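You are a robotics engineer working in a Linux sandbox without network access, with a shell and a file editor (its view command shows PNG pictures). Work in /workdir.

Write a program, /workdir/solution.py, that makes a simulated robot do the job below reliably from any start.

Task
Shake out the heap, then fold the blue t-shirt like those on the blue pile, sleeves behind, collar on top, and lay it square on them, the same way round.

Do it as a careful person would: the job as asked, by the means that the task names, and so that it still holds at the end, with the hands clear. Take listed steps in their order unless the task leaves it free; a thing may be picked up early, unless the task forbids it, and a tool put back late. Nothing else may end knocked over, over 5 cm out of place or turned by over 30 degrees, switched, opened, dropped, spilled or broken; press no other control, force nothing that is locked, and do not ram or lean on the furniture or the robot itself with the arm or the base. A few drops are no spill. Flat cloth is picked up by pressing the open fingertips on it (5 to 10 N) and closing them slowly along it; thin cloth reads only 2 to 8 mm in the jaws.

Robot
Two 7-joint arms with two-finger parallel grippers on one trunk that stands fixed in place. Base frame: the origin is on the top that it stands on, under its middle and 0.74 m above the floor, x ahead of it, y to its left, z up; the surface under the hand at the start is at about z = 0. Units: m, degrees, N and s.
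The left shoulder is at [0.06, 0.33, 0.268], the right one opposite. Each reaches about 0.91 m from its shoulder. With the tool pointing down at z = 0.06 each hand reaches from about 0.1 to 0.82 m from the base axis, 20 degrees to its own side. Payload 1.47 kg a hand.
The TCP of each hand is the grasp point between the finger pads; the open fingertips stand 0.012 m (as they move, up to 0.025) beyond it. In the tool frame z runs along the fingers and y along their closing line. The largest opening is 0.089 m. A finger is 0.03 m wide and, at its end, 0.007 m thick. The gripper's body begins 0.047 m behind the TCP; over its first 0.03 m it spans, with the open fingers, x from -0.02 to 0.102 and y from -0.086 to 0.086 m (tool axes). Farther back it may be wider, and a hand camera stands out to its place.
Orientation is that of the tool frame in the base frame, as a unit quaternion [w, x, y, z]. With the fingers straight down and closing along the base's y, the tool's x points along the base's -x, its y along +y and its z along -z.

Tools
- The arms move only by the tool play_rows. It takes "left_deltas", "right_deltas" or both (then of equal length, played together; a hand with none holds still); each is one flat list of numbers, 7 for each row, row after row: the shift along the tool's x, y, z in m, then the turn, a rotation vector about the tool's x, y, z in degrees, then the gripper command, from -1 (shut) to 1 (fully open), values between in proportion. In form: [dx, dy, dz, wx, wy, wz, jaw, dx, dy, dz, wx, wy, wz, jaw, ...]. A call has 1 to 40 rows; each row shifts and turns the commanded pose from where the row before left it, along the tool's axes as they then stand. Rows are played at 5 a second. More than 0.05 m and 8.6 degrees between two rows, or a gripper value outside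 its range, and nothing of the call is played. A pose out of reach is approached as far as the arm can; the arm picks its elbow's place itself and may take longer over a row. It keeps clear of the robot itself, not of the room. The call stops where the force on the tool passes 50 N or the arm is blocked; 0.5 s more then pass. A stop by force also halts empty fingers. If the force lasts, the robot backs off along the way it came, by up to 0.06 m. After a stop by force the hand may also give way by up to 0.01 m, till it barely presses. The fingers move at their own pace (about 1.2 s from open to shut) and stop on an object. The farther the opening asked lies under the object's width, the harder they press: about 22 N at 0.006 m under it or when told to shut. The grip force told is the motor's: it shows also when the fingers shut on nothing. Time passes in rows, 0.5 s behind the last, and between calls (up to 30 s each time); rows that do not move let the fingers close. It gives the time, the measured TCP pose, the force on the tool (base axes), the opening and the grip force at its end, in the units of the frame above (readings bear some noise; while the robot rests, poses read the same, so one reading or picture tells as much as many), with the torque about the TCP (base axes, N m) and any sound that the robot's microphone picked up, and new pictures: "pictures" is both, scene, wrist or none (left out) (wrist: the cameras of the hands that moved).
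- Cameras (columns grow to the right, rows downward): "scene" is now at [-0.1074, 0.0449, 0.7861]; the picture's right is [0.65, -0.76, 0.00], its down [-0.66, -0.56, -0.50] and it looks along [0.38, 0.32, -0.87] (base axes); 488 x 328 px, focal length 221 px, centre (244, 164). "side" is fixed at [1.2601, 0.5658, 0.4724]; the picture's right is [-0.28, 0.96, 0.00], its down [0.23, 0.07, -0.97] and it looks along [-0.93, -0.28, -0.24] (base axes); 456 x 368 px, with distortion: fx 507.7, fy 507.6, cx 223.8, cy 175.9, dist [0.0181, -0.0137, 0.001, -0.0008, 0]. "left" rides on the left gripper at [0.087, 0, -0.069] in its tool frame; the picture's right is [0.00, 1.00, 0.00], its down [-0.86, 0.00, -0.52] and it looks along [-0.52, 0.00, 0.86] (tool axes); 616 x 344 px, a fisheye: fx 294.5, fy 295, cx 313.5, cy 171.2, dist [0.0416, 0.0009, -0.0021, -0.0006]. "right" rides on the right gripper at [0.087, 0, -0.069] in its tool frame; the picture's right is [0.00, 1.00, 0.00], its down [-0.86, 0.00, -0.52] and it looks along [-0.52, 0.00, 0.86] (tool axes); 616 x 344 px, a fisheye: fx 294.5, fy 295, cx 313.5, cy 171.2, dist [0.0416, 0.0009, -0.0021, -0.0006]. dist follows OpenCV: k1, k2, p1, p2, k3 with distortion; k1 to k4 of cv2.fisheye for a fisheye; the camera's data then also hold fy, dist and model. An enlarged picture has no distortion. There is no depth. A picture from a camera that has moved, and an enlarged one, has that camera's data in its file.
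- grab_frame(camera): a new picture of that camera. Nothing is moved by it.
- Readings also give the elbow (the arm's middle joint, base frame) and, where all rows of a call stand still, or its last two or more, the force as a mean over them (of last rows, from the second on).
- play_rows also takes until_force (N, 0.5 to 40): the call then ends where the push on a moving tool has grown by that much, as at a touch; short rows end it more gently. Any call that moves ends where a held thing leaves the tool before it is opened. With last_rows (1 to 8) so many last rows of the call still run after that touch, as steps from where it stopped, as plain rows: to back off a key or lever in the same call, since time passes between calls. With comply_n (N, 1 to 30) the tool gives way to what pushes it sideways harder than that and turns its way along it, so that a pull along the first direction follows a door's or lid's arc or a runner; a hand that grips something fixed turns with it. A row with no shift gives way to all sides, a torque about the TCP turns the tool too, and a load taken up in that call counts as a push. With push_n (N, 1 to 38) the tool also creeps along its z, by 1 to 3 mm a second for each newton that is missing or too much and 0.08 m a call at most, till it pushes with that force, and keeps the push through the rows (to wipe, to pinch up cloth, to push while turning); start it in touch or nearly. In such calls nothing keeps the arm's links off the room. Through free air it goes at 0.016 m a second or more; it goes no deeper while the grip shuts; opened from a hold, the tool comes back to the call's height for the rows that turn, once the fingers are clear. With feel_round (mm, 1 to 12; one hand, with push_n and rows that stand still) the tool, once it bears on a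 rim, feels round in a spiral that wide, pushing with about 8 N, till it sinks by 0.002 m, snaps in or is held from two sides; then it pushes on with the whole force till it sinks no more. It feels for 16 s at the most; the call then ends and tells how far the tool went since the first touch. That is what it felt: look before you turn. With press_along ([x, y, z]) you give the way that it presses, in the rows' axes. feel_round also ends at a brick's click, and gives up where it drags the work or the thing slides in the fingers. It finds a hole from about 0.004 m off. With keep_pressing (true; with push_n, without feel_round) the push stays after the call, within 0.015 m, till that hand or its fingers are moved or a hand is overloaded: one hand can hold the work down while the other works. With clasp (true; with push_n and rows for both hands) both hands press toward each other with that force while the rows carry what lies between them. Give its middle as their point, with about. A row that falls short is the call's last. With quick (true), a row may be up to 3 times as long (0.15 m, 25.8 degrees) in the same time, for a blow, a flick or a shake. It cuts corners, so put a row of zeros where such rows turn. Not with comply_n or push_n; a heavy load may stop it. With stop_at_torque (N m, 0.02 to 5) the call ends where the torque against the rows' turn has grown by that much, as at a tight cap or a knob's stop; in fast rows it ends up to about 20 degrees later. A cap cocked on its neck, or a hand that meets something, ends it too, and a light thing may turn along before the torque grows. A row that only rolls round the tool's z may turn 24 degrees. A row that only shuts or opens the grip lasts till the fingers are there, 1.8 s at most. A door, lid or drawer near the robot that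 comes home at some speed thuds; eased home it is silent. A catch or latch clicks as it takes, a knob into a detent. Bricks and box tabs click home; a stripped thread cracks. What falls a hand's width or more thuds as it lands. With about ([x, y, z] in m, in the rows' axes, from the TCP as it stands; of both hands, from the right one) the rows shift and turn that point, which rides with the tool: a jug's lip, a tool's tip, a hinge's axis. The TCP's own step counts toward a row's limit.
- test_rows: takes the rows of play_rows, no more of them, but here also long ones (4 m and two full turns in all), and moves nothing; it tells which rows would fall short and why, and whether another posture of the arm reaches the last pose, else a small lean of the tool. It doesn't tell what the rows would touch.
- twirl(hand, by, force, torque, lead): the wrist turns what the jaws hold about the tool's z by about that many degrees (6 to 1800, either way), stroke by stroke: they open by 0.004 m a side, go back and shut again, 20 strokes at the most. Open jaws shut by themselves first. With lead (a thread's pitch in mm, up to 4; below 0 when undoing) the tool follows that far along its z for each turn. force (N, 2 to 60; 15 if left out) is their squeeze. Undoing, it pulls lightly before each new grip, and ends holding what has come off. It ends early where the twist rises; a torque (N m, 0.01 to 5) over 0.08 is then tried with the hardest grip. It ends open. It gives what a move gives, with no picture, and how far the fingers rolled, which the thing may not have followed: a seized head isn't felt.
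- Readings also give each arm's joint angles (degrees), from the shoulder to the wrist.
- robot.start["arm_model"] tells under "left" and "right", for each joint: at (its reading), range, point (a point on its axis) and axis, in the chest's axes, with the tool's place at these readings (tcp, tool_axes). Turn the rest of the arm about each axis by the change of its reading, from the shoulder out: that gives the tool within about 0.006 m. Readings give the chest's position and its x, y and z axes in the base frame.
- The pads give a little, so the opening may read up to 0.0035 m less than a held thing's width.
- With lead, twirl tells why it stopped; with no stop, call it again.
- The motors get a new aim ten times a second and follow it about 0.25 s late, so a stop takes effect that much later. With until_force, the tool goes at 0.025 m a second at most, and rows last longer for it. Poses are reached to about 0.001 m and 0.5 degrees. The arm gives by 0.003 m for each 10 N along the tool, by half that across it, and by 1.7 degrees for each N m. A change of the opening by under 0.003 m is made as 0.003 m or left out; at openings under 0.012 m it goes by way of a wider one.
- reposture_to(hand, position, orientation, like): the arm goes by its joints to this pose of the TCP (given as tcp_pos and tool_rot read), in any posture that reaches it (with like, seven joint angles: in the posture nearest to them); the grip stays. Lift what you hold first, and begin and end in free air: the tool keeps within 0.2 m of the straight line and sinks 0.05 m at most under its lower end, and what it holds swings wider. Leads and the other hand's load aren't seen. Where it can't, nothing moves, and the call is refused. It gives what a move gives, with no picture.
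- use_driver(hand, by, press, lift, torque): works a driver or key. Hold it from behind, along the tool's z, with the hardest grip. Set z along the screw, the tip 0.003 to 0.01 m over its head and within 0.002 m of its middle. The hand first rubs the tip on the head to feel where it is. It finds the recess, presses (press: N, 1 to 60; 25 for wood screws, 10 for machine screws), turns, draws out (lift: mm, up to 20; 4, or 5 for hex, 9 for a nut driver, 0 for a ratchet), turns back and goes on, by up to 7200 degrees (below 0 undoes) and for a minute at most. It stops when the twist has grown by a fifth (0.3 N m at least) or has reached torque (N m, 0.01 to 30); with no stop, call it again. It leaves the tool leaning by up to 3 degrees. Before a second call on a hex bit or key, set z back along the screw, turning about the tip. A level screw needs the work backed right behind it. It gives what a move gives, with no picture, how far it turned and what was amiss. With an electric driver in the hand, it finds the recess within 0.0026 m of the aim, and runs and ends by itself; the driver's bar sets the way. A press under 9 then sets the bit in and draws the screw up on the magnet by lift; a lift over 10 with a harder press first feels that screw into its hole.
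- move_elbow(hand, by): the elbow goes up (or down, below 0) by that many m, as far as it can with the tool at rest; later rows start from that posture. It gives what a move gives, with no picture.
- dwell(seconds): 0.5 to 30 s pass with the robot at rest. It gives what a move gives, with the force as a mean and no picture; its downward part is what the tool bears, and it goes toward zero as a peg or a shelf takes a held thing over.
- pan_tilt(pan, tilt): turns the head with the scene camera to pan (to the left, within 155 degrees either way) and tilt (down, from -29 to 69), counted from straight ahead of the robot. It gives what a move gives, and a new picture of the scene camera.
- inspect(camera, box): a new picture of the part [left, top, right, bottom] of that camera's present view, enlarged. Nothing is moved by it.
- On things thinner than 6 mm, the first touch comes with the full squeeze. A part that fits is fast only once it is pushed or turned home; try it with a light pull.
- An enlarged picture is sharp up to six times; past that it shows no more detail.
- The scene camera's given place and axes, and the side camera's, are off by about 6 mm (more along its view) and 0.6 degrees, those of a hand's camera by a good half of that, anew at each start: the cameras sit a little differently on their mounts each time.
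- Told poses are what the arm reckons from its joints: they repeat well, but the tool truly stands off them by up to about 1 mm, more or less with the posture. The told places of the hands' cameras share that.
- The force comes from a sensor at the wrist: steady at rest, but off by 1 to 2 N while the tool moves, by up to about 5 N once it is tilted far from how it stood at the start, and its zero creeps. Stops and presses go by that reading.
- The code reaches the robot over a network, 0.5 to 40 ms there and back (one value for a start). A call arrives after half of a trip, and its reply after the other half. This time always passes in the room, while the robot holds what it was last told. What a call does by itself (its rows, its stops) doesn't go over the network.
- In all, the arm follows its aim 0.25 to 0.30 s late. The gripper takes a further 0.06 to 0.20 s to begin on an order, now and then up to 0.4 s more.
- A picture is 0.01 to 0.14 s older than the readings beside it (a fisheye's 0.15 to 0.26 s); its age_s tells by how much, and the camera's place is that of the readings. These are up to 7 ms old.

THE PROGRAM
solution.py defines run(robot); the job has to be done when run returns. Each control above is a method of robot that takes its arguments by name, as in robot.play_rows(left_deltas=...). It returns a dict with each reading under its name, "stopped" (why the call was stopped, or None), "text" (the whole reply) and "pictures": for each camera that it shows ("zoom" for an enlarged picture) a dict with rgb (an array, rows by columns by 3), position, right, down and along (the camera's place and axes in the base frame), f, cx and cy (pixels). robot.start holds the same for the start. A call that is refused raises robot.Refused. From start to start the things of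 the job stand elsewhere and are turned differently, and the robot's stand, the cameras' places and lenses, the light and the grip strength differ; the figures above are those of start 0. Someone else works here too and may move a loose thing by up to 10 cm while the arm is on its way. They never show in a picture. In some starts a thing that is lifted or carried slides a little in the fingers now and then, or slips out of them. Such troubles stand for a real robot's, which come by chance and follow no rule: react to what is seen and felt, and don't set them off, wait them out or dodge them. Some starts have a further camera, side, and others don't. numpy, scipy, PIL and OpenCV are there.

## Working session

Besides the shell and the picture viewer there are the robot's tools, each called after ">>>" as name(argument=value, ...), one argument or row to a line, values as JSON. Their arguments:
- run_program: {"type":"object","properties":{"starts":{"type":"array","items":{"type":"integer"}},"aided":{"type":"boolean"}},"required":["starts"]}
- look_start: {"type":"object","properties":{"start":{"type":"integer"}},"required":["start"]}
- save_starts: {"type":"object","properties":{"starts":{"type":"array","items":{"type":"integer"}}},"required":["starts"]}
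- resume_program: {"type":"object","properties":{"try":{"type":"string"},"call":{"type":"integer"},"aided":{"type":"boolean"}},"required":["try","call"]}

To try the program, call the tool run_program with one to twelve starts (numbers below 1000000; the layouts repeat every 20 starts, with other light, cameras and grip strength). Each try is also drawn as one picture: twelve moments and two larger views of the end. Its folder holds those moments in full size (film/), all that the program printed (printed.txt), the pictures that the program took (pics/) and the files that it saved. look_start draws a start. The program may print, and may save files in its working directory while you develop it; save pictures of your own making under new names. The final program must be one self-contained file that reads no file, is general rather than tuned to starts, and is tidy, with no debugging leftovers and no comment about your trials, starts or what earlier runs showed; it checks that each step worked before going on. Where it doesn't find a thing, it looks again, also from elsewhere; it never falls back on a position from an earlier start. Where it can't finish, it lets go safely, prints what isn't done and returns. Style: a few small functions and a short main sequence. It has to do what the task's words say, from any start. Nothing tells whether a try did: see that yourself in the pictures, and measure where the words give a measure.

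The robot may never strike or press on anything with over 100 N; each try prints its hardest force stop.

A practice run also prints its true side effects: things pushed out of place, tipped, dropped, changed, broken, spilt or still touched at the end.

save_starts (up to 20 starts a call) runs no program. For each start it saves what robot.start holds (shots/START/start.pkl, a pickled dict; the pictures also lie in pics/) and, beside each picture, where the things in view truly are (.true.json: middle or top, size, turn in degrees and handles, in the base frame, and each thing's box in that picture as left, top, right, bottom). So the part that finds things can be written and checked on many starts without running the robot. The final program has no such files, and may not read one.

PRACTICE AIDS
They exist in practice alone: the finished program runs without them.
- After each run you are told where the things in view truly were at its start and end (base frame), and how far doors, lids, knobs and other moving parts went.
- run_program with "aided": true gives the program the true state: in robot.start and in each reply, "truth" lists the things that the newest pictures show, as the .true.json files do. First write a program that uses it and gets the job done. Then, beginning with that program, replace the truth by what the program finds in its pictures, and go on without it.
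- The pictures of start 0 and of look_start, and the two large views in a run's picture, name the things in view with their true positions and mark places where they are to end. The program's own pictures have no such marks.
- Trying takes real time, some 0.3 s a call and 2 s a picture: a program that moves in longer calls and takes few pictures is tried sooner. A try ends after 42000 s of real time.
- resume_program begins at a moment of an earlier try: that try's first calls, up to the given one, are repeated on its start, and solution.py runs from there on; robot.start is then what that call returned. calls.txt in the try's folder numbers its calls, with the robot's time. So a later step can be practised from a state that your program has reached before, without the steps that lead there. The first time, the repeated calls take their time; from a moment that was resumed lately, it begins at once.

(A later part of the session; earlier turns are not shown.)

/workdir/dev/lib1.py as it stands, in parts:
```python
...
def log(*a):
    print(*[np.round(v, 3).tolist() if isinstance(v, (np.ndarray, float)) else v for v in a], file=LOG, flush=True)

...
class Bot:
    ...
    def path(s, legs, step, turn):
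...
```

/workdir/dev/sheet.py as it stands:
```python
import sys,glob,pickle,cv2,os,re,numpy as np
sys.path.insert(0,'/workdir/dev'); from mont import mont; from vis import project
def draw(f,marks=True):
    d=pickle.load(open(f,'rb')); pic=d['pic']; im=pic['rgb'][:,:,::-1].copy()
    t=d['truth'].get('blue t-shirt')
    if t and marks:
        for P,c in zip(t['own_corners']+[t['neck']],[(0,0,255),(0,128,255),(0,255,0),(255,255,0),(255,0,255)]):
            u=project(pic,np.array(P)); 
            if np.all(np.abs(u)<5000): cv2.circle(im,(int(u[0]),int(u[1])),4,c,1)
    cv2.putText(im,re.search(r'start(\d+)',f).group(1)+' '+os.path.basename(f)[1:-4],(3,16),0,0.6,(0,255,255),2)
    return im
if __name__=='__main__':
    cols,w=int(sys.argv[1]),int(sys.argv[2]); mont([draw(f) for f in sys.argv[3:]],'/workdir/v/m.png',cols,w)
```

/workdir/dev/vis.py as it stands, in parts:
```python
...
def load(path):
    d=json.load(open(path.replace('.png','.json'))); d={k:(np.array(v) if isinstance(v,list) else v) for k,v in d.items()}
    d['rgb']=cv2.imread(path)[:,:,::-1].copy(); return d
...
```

View /workdir/v/m.png

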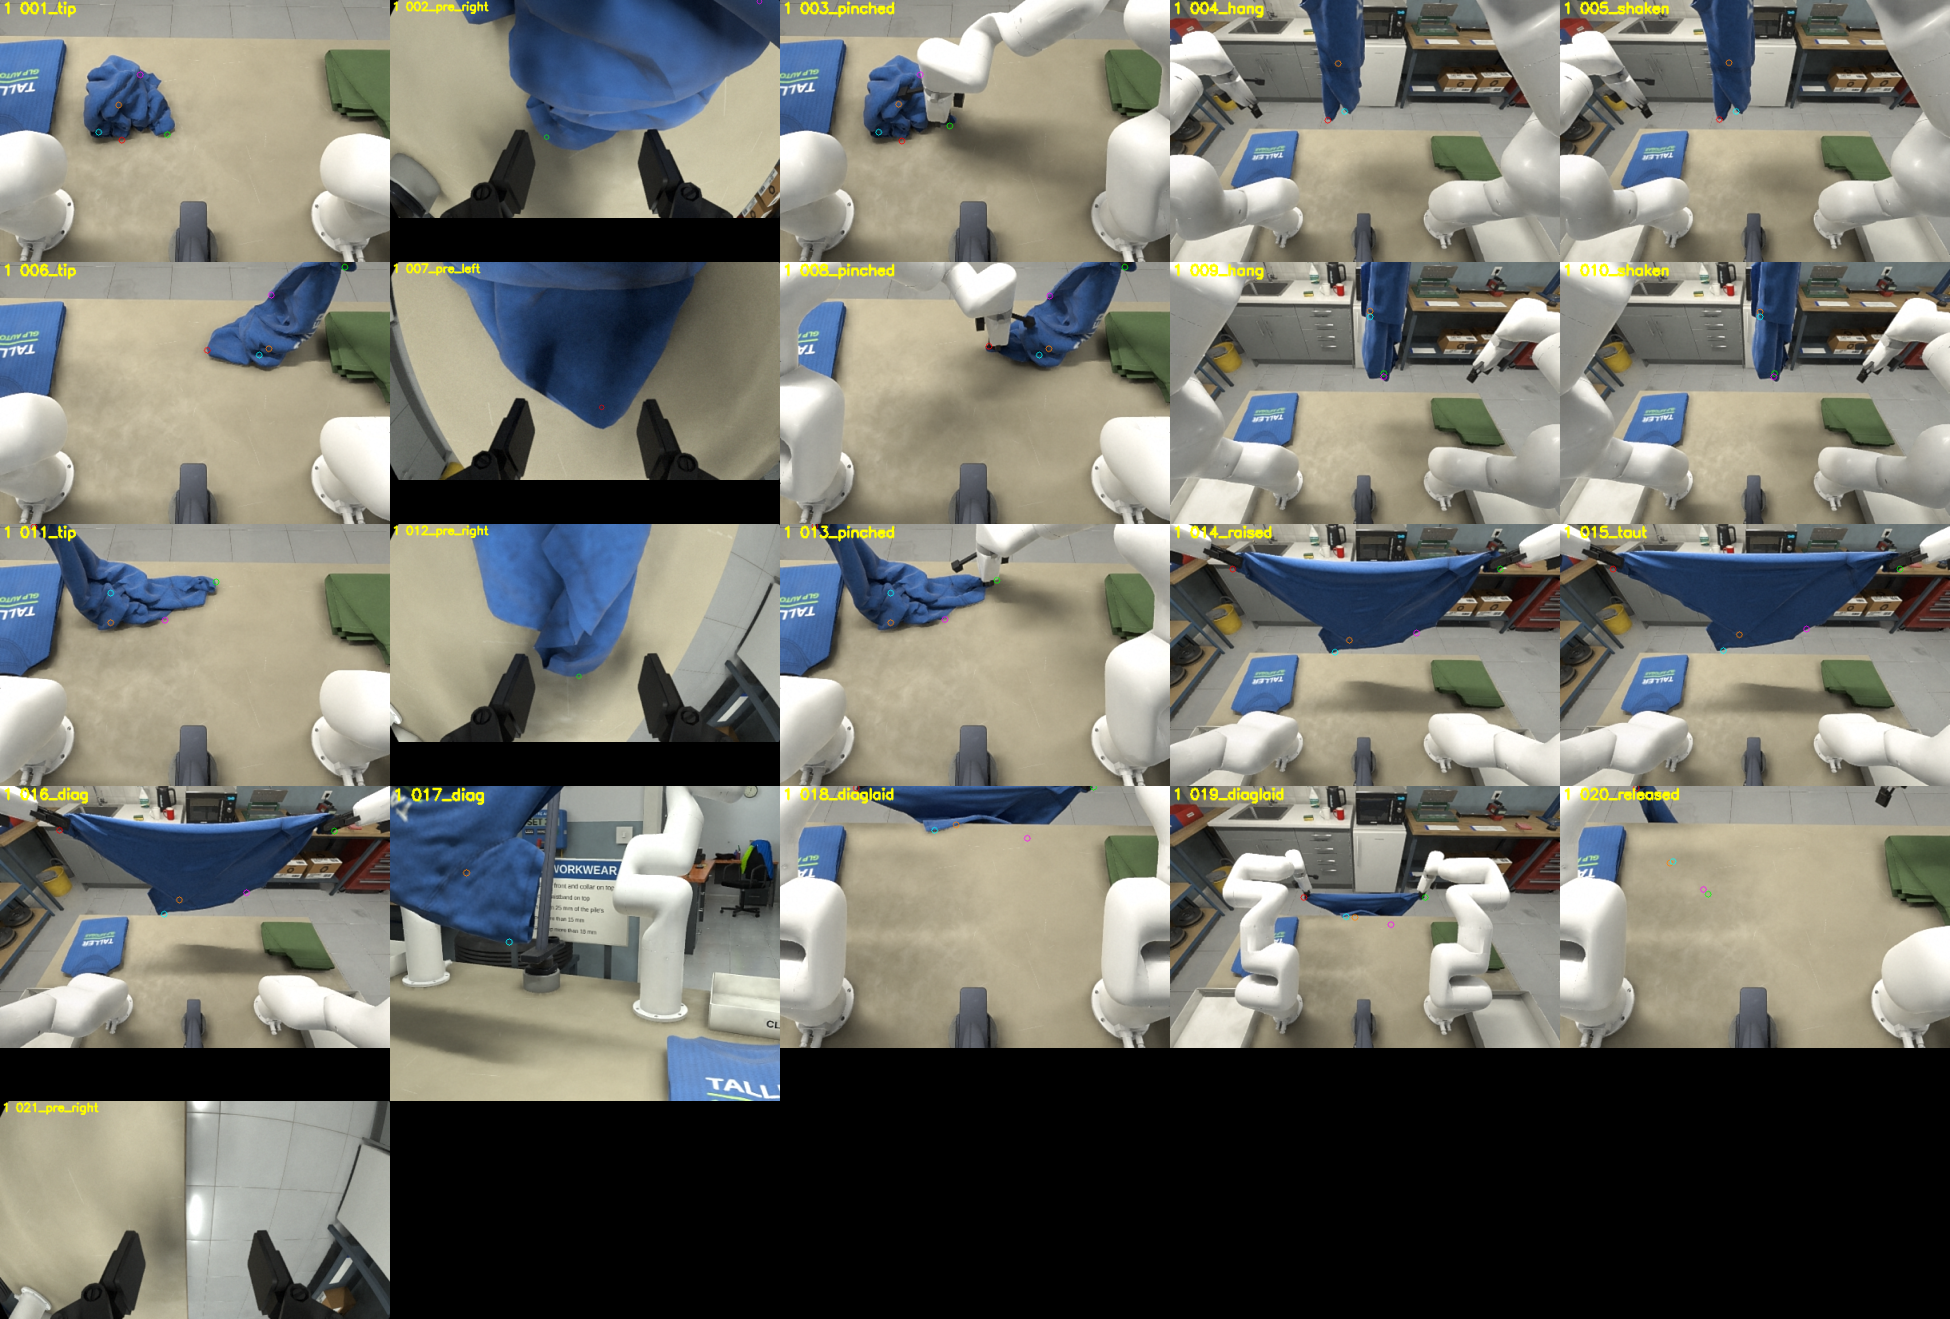

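```bash
cd /workdir; cat > dev/summ.py <<'EOF'
import sys,glob,pickle,re,os,numpy as np
np.set_printoptions(precision=3,suppress=True,linewidth=200)
for n in range(12):
    d=f'runs/005_start{n}'; print('==',open(d+'/log.txt').readline().strip())
    out=[]
    for f in sorted(glob.glob(d+'/s0*.pkl')):
        tag=os.path.basename(f)[5:-4]; s=pickle.load(open(f,'rb')); L=s['last']; t=s['truth'].get('blue t-shirt')
        if tag in('pinched',):
            o=np.array(t['own_corners']); r=[]
            for h in('left','right'):
                dd=np.linalg.norm(o-L[h+'_tcp_pos'],axis=1)
                if L[h+'_grip_width']<0.05: r.append(f"{h[0]}{dd.argmin()}:{dd.min():.2f} w{L[h+'_grip_width']*1000:.1f}")
            out.append(' '.join(r))
        if tag in('hang','shaken'): out.append(f"{tag[0]}{0.98-min(c[2] for c in t['own_corners']):.2f}")
        if tag=='taut': out.append(f"\n   taut {np.array(L['left_tcp_pos'])} {np.array(L['right_tcp_pos'])} w{L['left_grip_width']*1000:.1f},{L['right_grip_width']*1000:.1f} {t['own_corners']} {t['neck']}\n")
    print('  ',' | '.join(out))
EOF
python3 dev/summ.py; grep -h -B3 -A1 'passed\|50 N\|left the tool' runs/005_start{3,5,7,9,11}/log.txt | cut -c1-150 | grep -v snap | head -40
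```

```text
== start 0 pinch 0 shake 0 goal 0
   r2:0.03 w6.8 | h0.68 | s0.68 | l0:0.03 w6.4 r2:0.03 w6.8 | h0.67 | s0.67 | l0:0.03 w6.0 r2:0.02 w4.0 | 
   taut [0.381 0.398 0.638] [ 0.38  -0.397  0.639] w6.4,3.6 [[0.377, 0.402, 0.608], [0.382, 0.08, 0.372], [0.384, -0.391, 0.625], [0.421, 0.122, 0.225]] [0.399, -0.22, 0.366]
 | 
   taut [0.397 0.452 0.779] [ 0.399 -0.451  0.782] w0.0,3.6 [[0.483, -0.357, 0.041], [0.361, -0.39, 0.281], [0.407, -0.44, 0.773], [0.394, -0.41, 0.151]] [0.44, -0.491, 0.497]

== start 1 pinch 1 shake 0 goal 1
   r2:0.03 w8.5 | h0.62 | s0.62 | l0:0.02 w6.8 r2:0.04 w7.9 | h0.68 | s0.68 | l0:0.03 w6.8 r2:0.03 w6.5 | 
   taut [0.381 0.386 0.639] [ 0.382 -0.385  0.64 ] w6.8,6.5 [[0.382, 0.385, 0.612], [0.399, 0.061, 0.356], [0.371, -0.386, 0.617], [0.411, 0.143, 0.247]] [0.406, -0.203, 0.376]

== start 2 pinch 2 shake 0 goal 0
   r0:0.07 w5.2 | h0.62 | s0.62 | l2:0.03 w7.6 r0:0.05 w4.4 | h0.56 | s0.56 | l2:0.03 w7.2 r0:0.08 w6.4 | 
   taut [0.38  0.351 0.641] [ 0.379 -0.352  0.638] w5.6,6.4 [[0.395, -0.323, 0.566], [0.373, -0.168, 0.432], [0.392, 0.338, 0.624], [0.423, 0.1, 0.345]] [0.39, 0.284, 0.641]

== start 3 pinch 0 shake 1 goal 1
   r3:0.08 w14.4 | h0.35 | s0.35 | l0:0.15 w0.0 r3:0.21 w8.9 | h0.98 | s0.98 | l1:0.67 w0.0 r3:0.16 w0.0 | h0.98 | s0.98 | l0:0.06 w13.7 r3:0.36 w0.0 | h0.27 | s0.28 | l3:0.23 w10.1 r3:0.12 w0.0 | h0.98 | s0.98
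== start 4 pinch 1 shake 1 goal 0
   r0:0.05 w4.8 | h0.59 | s0.60 | l2:0.03 w5.1 r0:0.03 w4.5 | h0.63 | s0.63 | l2:0.05 w5.1 r0:0.03 w3.9 | 
   taut [0.38  0.385 0.639] [ 0.382 -0.384  0.638] w5.1,3.9 [[0.375, -0.391, 0.612], [0.401, -0.063, 0.338], [0.398, 0.359, 0.598], [0.422, 0.028, 0.343]] [0.412, 0.331, 0.559]

== start 5 pinch 2 shake 1 goal 1
   r1:0.07 w9.2 | h0.25 | s0.24 | l2:0.11 w0.0 r0:0.24 w8.5 | h0.98 | s0.98 | l2:0.74 w0.0 r0:0.08 w42.3 | h0.98 | s0.98 | l2:0.09 w12.9 r0:0.34 w0.0 | h0.19 | s0.20 | l0:0.25 w10.3 r3:0.06 w0.0 | h0.98 | s0.97
== start 6 pinch 0 shake 2 goal 0
   r0:0.06 w6.5 | h0.57 | s0.57 | l2:0.10 w4.5 r0:0.04 w6.0 | h0.61 | s0.63 | l2:0.27 w4.5 r0:0.05 w8.0 | h0.53 | s0.53 | l2:0.03 w4.0 r1:0.09 w7.5 | h0.70 | s0.70 | l2:0.03 w4.0 r0:0.02 w4.7 | 
   taut [0.381 0.401 0.64 ] [ 0.381 -0.4    0.639] w4.0,4.7 [[0.374, -0.406, 0.616], [0.386, -0.124, 0.481], [0.39, 0.383, 0.616], [0.405, -0.176, 0.226]] [0.409, 0.179, 0.338]
 | 
   taut [0.401 0.449 0.78 ] [ 0.4   -0.45   0.778] w4.0,0.0 [[0.455, 0.35, 0.025], [0.496, 0.406, 0.266], [0.417, 0.425, 0.767], [0.42, 0.471, 0.104]] [0.348, 0.417, 0.444]

== start 7 pinch 1 shake 2 goal 1
   r2:0.07 w9.2 | h0.54 | s0.54 | l0:0.08 w8.0 r2:0.09 w7.1 | h0.59 | s0.59 | l0:0.07 w6.8 r2:0.05 w16.8 | 
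   taut [0.38  0.501 0.64 ] [ 0.38 -0.5   0.64] w0.0,11.2 [[0.392, -0.351, 0.078], [0.437, -0.491, 0.067], [0.399, -0.501, 0.574], [0.355, -0.455, 0.568]] [0.399, -0.468, 0.617]
 | 
   taut [0.401 0.45  0.78 ] [ 0.4   -0.451  0.78 ] w0.0,0.0 [[0.782, -0.33, -0.729], [0.739, -0.558, -0.737], [0.649, -0.609, -0.739], [0.694, -0.318, -0.739]] [0.618, -0.447, -0.738]

== start 8 pinch 2 shake 2 goal 0
   r0:0.07 w4.3 | h0.63 | s0.64 | l2:0.05 w8.6 r0:0.06 w4.3 | h0.34 | s0.35 | l3:0.08 w7.4 r0:0.03 w5.9 | h0.70 | s0.70 | l2:0.02 w4.7 r0:0.03 w5.1 | 
   taut [0.38  0.405 0.639] [ 0.38  -0.405  0.639] w4.7,5.1 [[0.379, -0.404, 0.61], [0.415, -0.048, 0.373], [0.382, 0.404, 0.616], [0.405, -0.123, 0.218]] [0.405, 0.23, 0.354]

== start 9 pinch 0 shake 0 goal 1
   r1:0.07 w31.3 | h0.28 | s0.28 | l1:0.07 w0.0 r3:0.28 w8.0 | h0.98 | s0.98 | l1:0.75 w0.0 r0:0.10 w28.3 | h0.98 | s0.98 | l1:0.09 w19.9 r3:0.34 w0.0 | h0.37 | s0.37 | l1:0.13 w12.8 r3:0.12 w6.3 | h0.64 | s0.64
== start 10 pinch 1 shake 0 goal 0
   r2:0.03 w8.4 | h0.62 | s0.62 | l0:0.02 w4.9 r2:0.03 w8.1 | h0.68 | s0.68 | l0:0.02 w4.9 r2:0.02 w5.9 | 
   taut [0.38  0.404 0.639] [ 0.38  -0.402  0.639] w4.9,4.9 [[0.378, 0.407, 0.618], [0.393, 0.071, 0.363], [0.377, -0.408, 0.624], [0.414, 0.109, 0.244]] [0.405, -0.232, 0.396]

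== start 11 pinch 2 shake 0 goal 1
   r1:0.07 w6.5 | h0.35 | s0.35 | l0:0.10 w19.7 r3:0.32 w5.7 | h0.98 | s0.98 | l1:0.74 w0.0 r0:0.14 w7.6 | h0.98 | s0.98 | l1:0.10 w11.6 r3:0.34 w6.7 | h0.31 | s0.31 | l1:0.16 w9.7 r3:0.03 w2.7 | h0.76 | s0.76
    left p=[0.4158, 0.3316, 0.3591] w=0.0888 F=[-0.1, -0.1, 0.0] q=[14, -36, -18, 131, 4, 70, -47] 
    right p=[0.5632, 0.1735, 0.1554] w=0.0 F=[0.4, 0.6, -0.1] q=[44, 68, 5, 23, -5, 89, -46]
   stopped: stopped in row 7 (right hand): the force on the tool passed its limit at 88 N (the reading
   slow: rows 8 took 3.3
--
    left p=[0.4868, -0.247, 0.1368] w=0.0 F=[0.0, -0.1, 0.1] q=[49, 70, 22, 23, -21, 88, -11] 
    right p=[0.4182, -0.3291, 0.3588] w=0.0888 F=[-0.4, 0.2, 0.3] q=[8, -35, -13, 131, 8, 70, -50]
   stopped: stopped in row 3 (left hand): the force on the tool passed its limit at 80 N (the readings
[shaken] t=38.4 wall=1081 
--
    right p=[0.5085, -0.4503, 0.0295] w=0.0423 F=[0.6, -0.4, 6.9] q=[-15, 19, 0, 130, 0, 31, 64]
held {'left': (2, 0.7358276496571734), 'right': (0, 0.0791542165648804)}
   stopped: stopped in row 5 (right hand): the held thing left the tool; the commanded pose is now the
[up] t=57.6 wall=1638 
--
    left p=[0.4191, 0.3319, 0.3612] w=0.0888 F=[-0.3, -0.7, 0.2] q=[16, -36, -18, 131, 4, 70, -47] 
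    right p=[0.4729, 0.264, 0.1018] w=0.0 F=[0.0, 0.0, 0.2] q=[55, 75, 2, 18, -2, 86, -33]
   stopped: stopped in row 1 (right hand): the force on the tool passed its limit at 64 N (the reading
[shaken] t=94.6 wall=2401 
--
    right p=[0.4638, 0.1716, 0.038] w=0.0168 F=[0.5, -0.1, 6.7] q=[36, 48, 21, 82, -20, 53, -27]
held {'left': (0, 0.0743269802965249), 'right': (2, 0.04868880774880403)}
   stopped: stopped in row 9 (left hand): the held thing left the tool; the commanded pose is now the 
[raised] t=56.6 wall=1648 
--
    right p=[0.5354, -0.4824, 0.0272] w=0.0283 F=[-0.3, -2.6, 5.2] q=[-17, 24, -1, 122, 1, 34, 43]
held {'left': (1, 0.7516149945284487), 'right': (0, 0.09949251228107568)}
   stopped: stopped in row 6 (right hand): the held thing left the tool; the commanded pose is now the
[up] t=44.2 wall=1088 
--
[touch] t=29.0 wall=738 
    left p=[0.4537, -0.2638, 0.0183] w=0.0699 F=[0.3, -0.8, 0.8] q=[45, 71, 28, 45, -28, 69, -31] 
    right p=[0.4213, -0.3267, 0.3565] w=0.0057 F=[0.0, -0.5, -0.8] q=[1, -34, -8, 131, 12, 70, -54]
   stopped: stopped in row 1 (left hand): the held thing left the tool; the commanded pose is now the 
[pinched left] t=30.2 wall=767 
```

```bash
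cd /workdir; python3 dev/sheet.py 6 325 $(for n in 0 2 3 4 5 6 7 8 9 10 11; do ls runs/005_start$n/s*_tip.pkl | tail -n +2 | head -4; ls runs/005_start$n/s*_taut.pkl 2>/dev/null | head -1; done)
```

```text
(no output)
```

View /workdir/v/m.png

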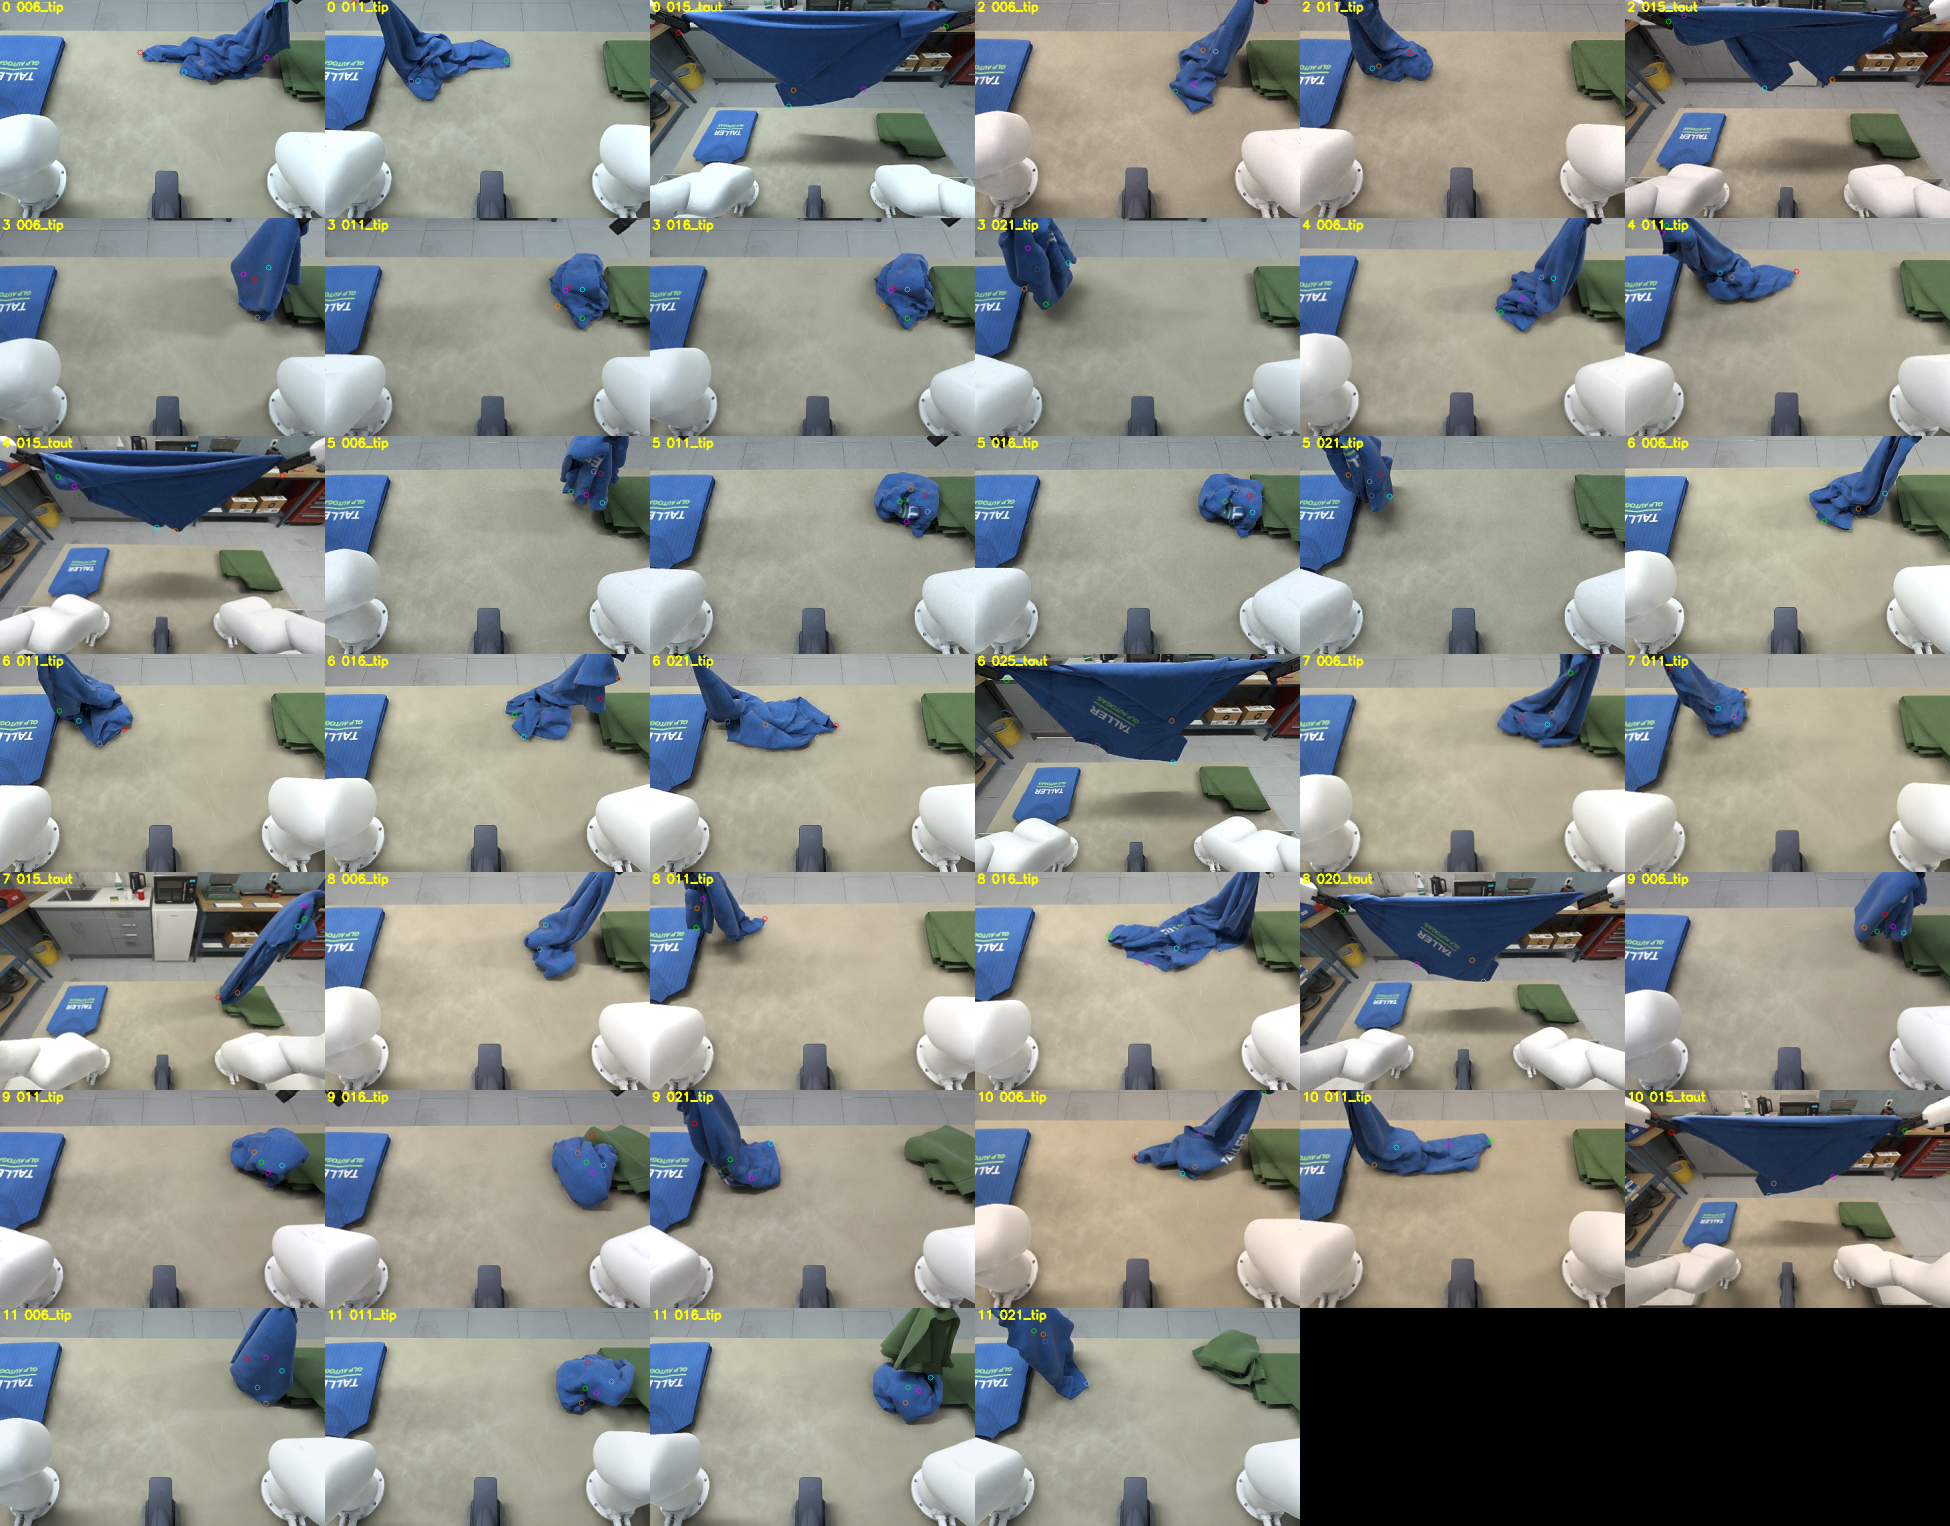

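```bash
cd /workdir; python3 - <<'EOF'
import glob,pickle,os,numpy as np
np.set_printoptions(precision=3,suppress=True,linewidth=200)
D=[]
for f in sorted(glob.glob('runs/005_start*/s0*.pkl')):
    s=pickle.load(open(f,'rb')); t=s['truth'].get('blue t-shirt'); P=np.array(t['own_corners']+[t['neck']]); L=s['last']
    if 'taut' not in f and 'diag' not in f and 'raised' not in f: D.append(np.linalg.norm(P[:,None]-P[None],axis=2))
    if ('hang' in f) and any(f'start{k}/' in f for k in (0,1,6,8,10)):
        h='left' if L['left_tcp_pos'][2]>0.6 else 'right'
        print(f[9:],L[h+'_tcp_pos'],L[h+'_force'],P[:,2],t['top_z'])
    if 'raised' in f or 'taut' in f: print(f[9:],L['left_force'],L['right_force'],round(L['left_tcp_pos'][1]*2,3),t['lies_open'])
D=np.array(D); print(D.max(0))
D=[]
for f in sorted(glob.glob('runs/005_start*/s0*.pkl')):
    s=pickle.load(open(f,'rb')); t=s['truth'].get('blue t-shirt'); P=np.array(t['own_corners']+[t['neck']]); D.append(np.linalg.norm(P[:,None]-P[None],axis=2))
print(np.array(D).max(0))
EOF
python3 dev/sheet.py 3 650 runs/005_start8/s02[0-4]*.pkl runs/005_start0/s018*.pkl
```

```text
start0/s004_hang.pkl [0.3619, 0.03, 0.9773] [-1.4, -2.0, -1.5] [0.3   0.515 0.991 0.397 0.751] 1.018
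start0/s009_hang.pkl [0.3585, -0.0226, 0.9776] [-0.1, 3.5, -2.8] [0.958 0.632 0.308 0.525 0.38 ] 1.022
start0/s014_raised.pkl [-0.6, 0.4, -1.7] [-0.3, 0.8, -0.7] 0.721 0.14
start0/s015_taut.pkl [-0.6, -2.5, -1.8] [0.1, 3.5, -1.1] 0.796 0.12
start0/s022_raised.pkl [-0.1, 2.2, -1.4] [-0.5, -0.6, -1.4] 0.617 0.07
start0/s023_taut.pkl [-0.6, 2.0, -1.6] [-0.4, -0.8, -1.7] 0.904 0.06
start1/s004_hang.pkl [0.3632, 0.0232, 0.9765] [-0.3, -0.1, -1.5] [0.363 0.587 0.974 0.424 0.773] 1.021
start1/s009_hang.pkl [0.358, -0.0214, 0.9763] [-0.1, 0.0, -0.8] [0.964 0.614 0.301 0.553 0.392] 1.01
start1/s014_raised.pkl [0.1, -1.0, -0.9] [0.2, 1.6, -1.5] 0.72 0.13
start1/s015_taut.pkl [-0.4, -3.1, -0.4] [0.4, 3.9, -0.8] 0.773 0.11
start10/s004_hang.pkl [0.3609, 0.0236, 0.9749] [-0.2, 0.2, -2.2] [0.359 0.581 0.973 0.419 0.769] 1.024
start10/s009_hang.pkl [0.3649, -0.0272, 0.9768] [2.5, 2.3, -1.4] [0.963 0.618 0.303 0.518 0.375] 1.02
start10/s014_raised.pkl [1.5, 0.2, -1.1] [0.2, 1.2, -0.6] 0.723 0.13
start10/s015_taut.pkl [1.6, -2.7, -1.2] [0.2, 4.0, -0.9] 0.809 0.1
start2/s014_raised.pkl [1.3, -14.1, -1.2] [0.1, 13.0, -0.3] 0.705 0.14
start2/s015_taut.pkl [0.9, -11.0, -0.9] [0.1, 10.5, -0.4] 0.703 0.14
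start4/s014_raised.pkl [-1.4, 0.9, -0.7] [0.3, 1.5, -0.7] 0.719 0.14
start4/s015_taut.pkl [-1.2, -1.7, -0.5] [0.4, 3.9, -0.7] 0.77 0.13
start6/s004_hang.pkl [0.3606, 0.023, 0.9777] [-0.5, -0.7, 0.5] [0.983 0.624 0.411 0.729 0.578] 1.025
start6/s009_hang.pkl [0.3571, -0.023, 0.978] [2.5, 0.6, -0.8] [0.371 0.428 0.774 0.635 0.997] 1.029
start6/s014_hang.pkl [0.3693, 0.0227, 0.9789] [0.0, -0.8, -0.8] [0.837 0.916 0.521 0.446 0.45 ] 1.022
start6/s019_hang.pkl [0.3639, -0.0175, 0.9787] [2.3, 0.5, -0.6] [0.277 0.509 0.982 0.344 0.667] 1.019
start6/s024_raised.pkl [1.0, -1.1, -0.3] [-0.2, 0.3, -0.2] 0.722 0.15
start6/s025_taut.pkl [0.9, -3.6, -0.4] [0.2, 2.8, -0.2] 0.801 0.13
start6/s032_raised.pkl [2.0, -0.4, -1.0] [0.5, -0.2, 0.3] 0.618 0.06
start6/s033_taut.pkl [1.7, -0.2, -1.1] [0.0, -0.5, 0.7] 0.897 0.06
start7/s014_raised.pkl [0.0, -0.6, 0.3] [0.0, -0.4, -1.9] 0.717 0.11
start7/s015_taut.pkl [-0.2, -0.3, 0.3] [0.0, -0.1, -1.6] 1.002 0.06
start7/s022_raised.pkl [-0.2, -0.3, 0.7] [-0.2, -0.6, -0.5] 0.378 0.18
start7/s023_taut.pkl [-0.4, -0.1, 0.5] [-0.3, -0.3, -0.5] 0.899 0.18
start8/s004_hang.pkl [0.3572, 0.0264, 0.9785] [0.1, 0.2, -0.5] [1.021 0.603 0.348 0.671 0.495] 1.029
start8/s009_hang.pkl [0.358, -0.0252, 0.9778] [1.0, 0.0, -1.3] [0.642 0.828 0.796 0.998 0.906] 1.037
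start8/s014_hang.pkl [0.3582, 0.0178, 0.9774] [-0.1, 0.3, -0.7] [0.963 0.595 0.278 0.513 0.353] 1.019
start8/s019_raised.pkl [0.7, -1.0, -0.8] [0.0, 1.0, -0.6] 0.721 0.15
start8/s020_taut.pkl [0.5, -3.7, -1.0] [0.2, 3.8, -0.6] 0.81 0.12
[[0.    0.428 0.79  0.556 0.657]
 [0.428 0.    0.549 0.783 0.594]
 [0.79  0.549 0.    0.695 0.371]
 [0.556 0.783 0.695 0.    0.381]
 [0.657 0.594 0.371 0.381 0.   ]]
[[0.    0.47  0.82  0.556 0.73 ]
 [0.47  0.    0.565 0.783 0.594]
 [0.82  0.565 0.    0.695 0.371]
 [0.556 0.783 0.695 0.    0.382]
 [0.73  0.594 0.371 0.382 0.   ]]
```

View /workdir/v/m.png

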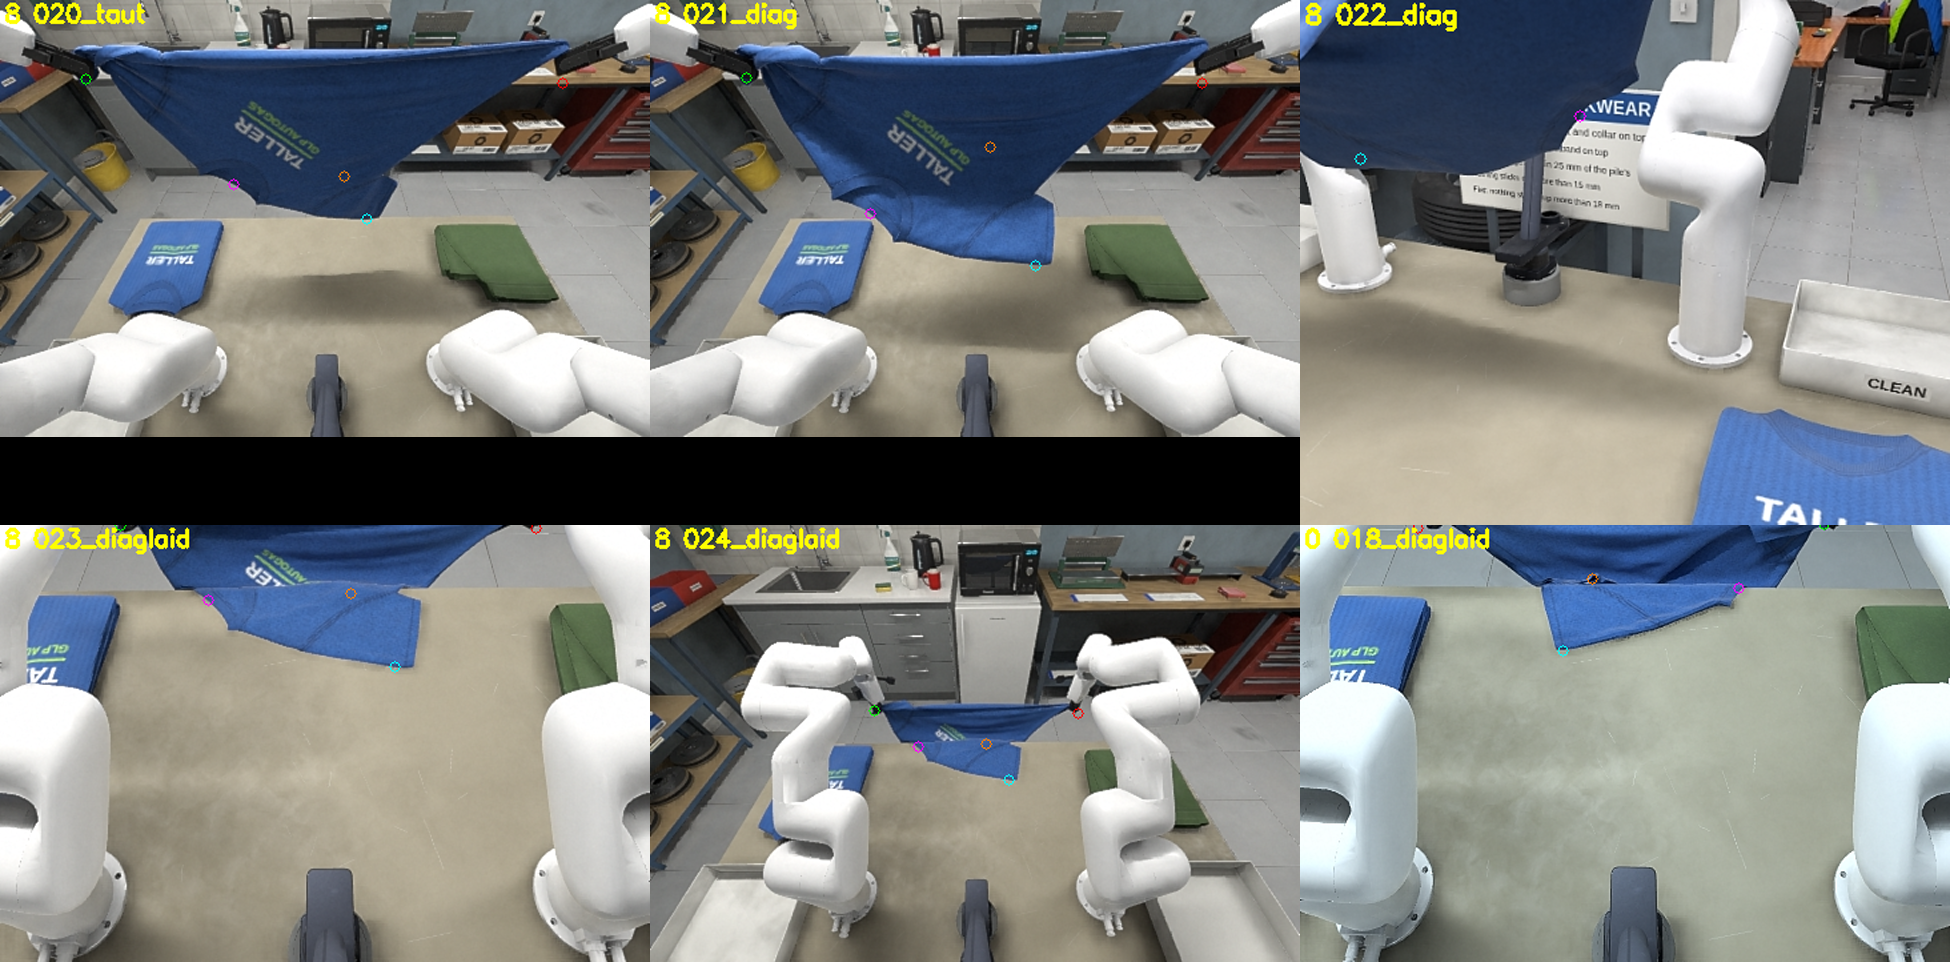

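>>> save_starts(
  starts=[20,21,30,32],
)

```text
shots/20: start.pkl, pics/000_scene.true.json, pics/000_right.true.json, pics/000_left.true.json, pics/000_side.true.json
shots/21: start.pkl, pics/000_scene.true.json, pics/000_right.true.json, pics/000_left.true.json, pics/000_side.true.json
shots/30: start.pkl, pics/000_scene.true.json, pics/000_right.true.json, pics/000_left.true.json, pics/000_side.true.json
shots/32: start.pkl, pics/000_scene.true.json, pics/000_right.true.json, pics/000_left.true.json, pics/000_side.true.json
```

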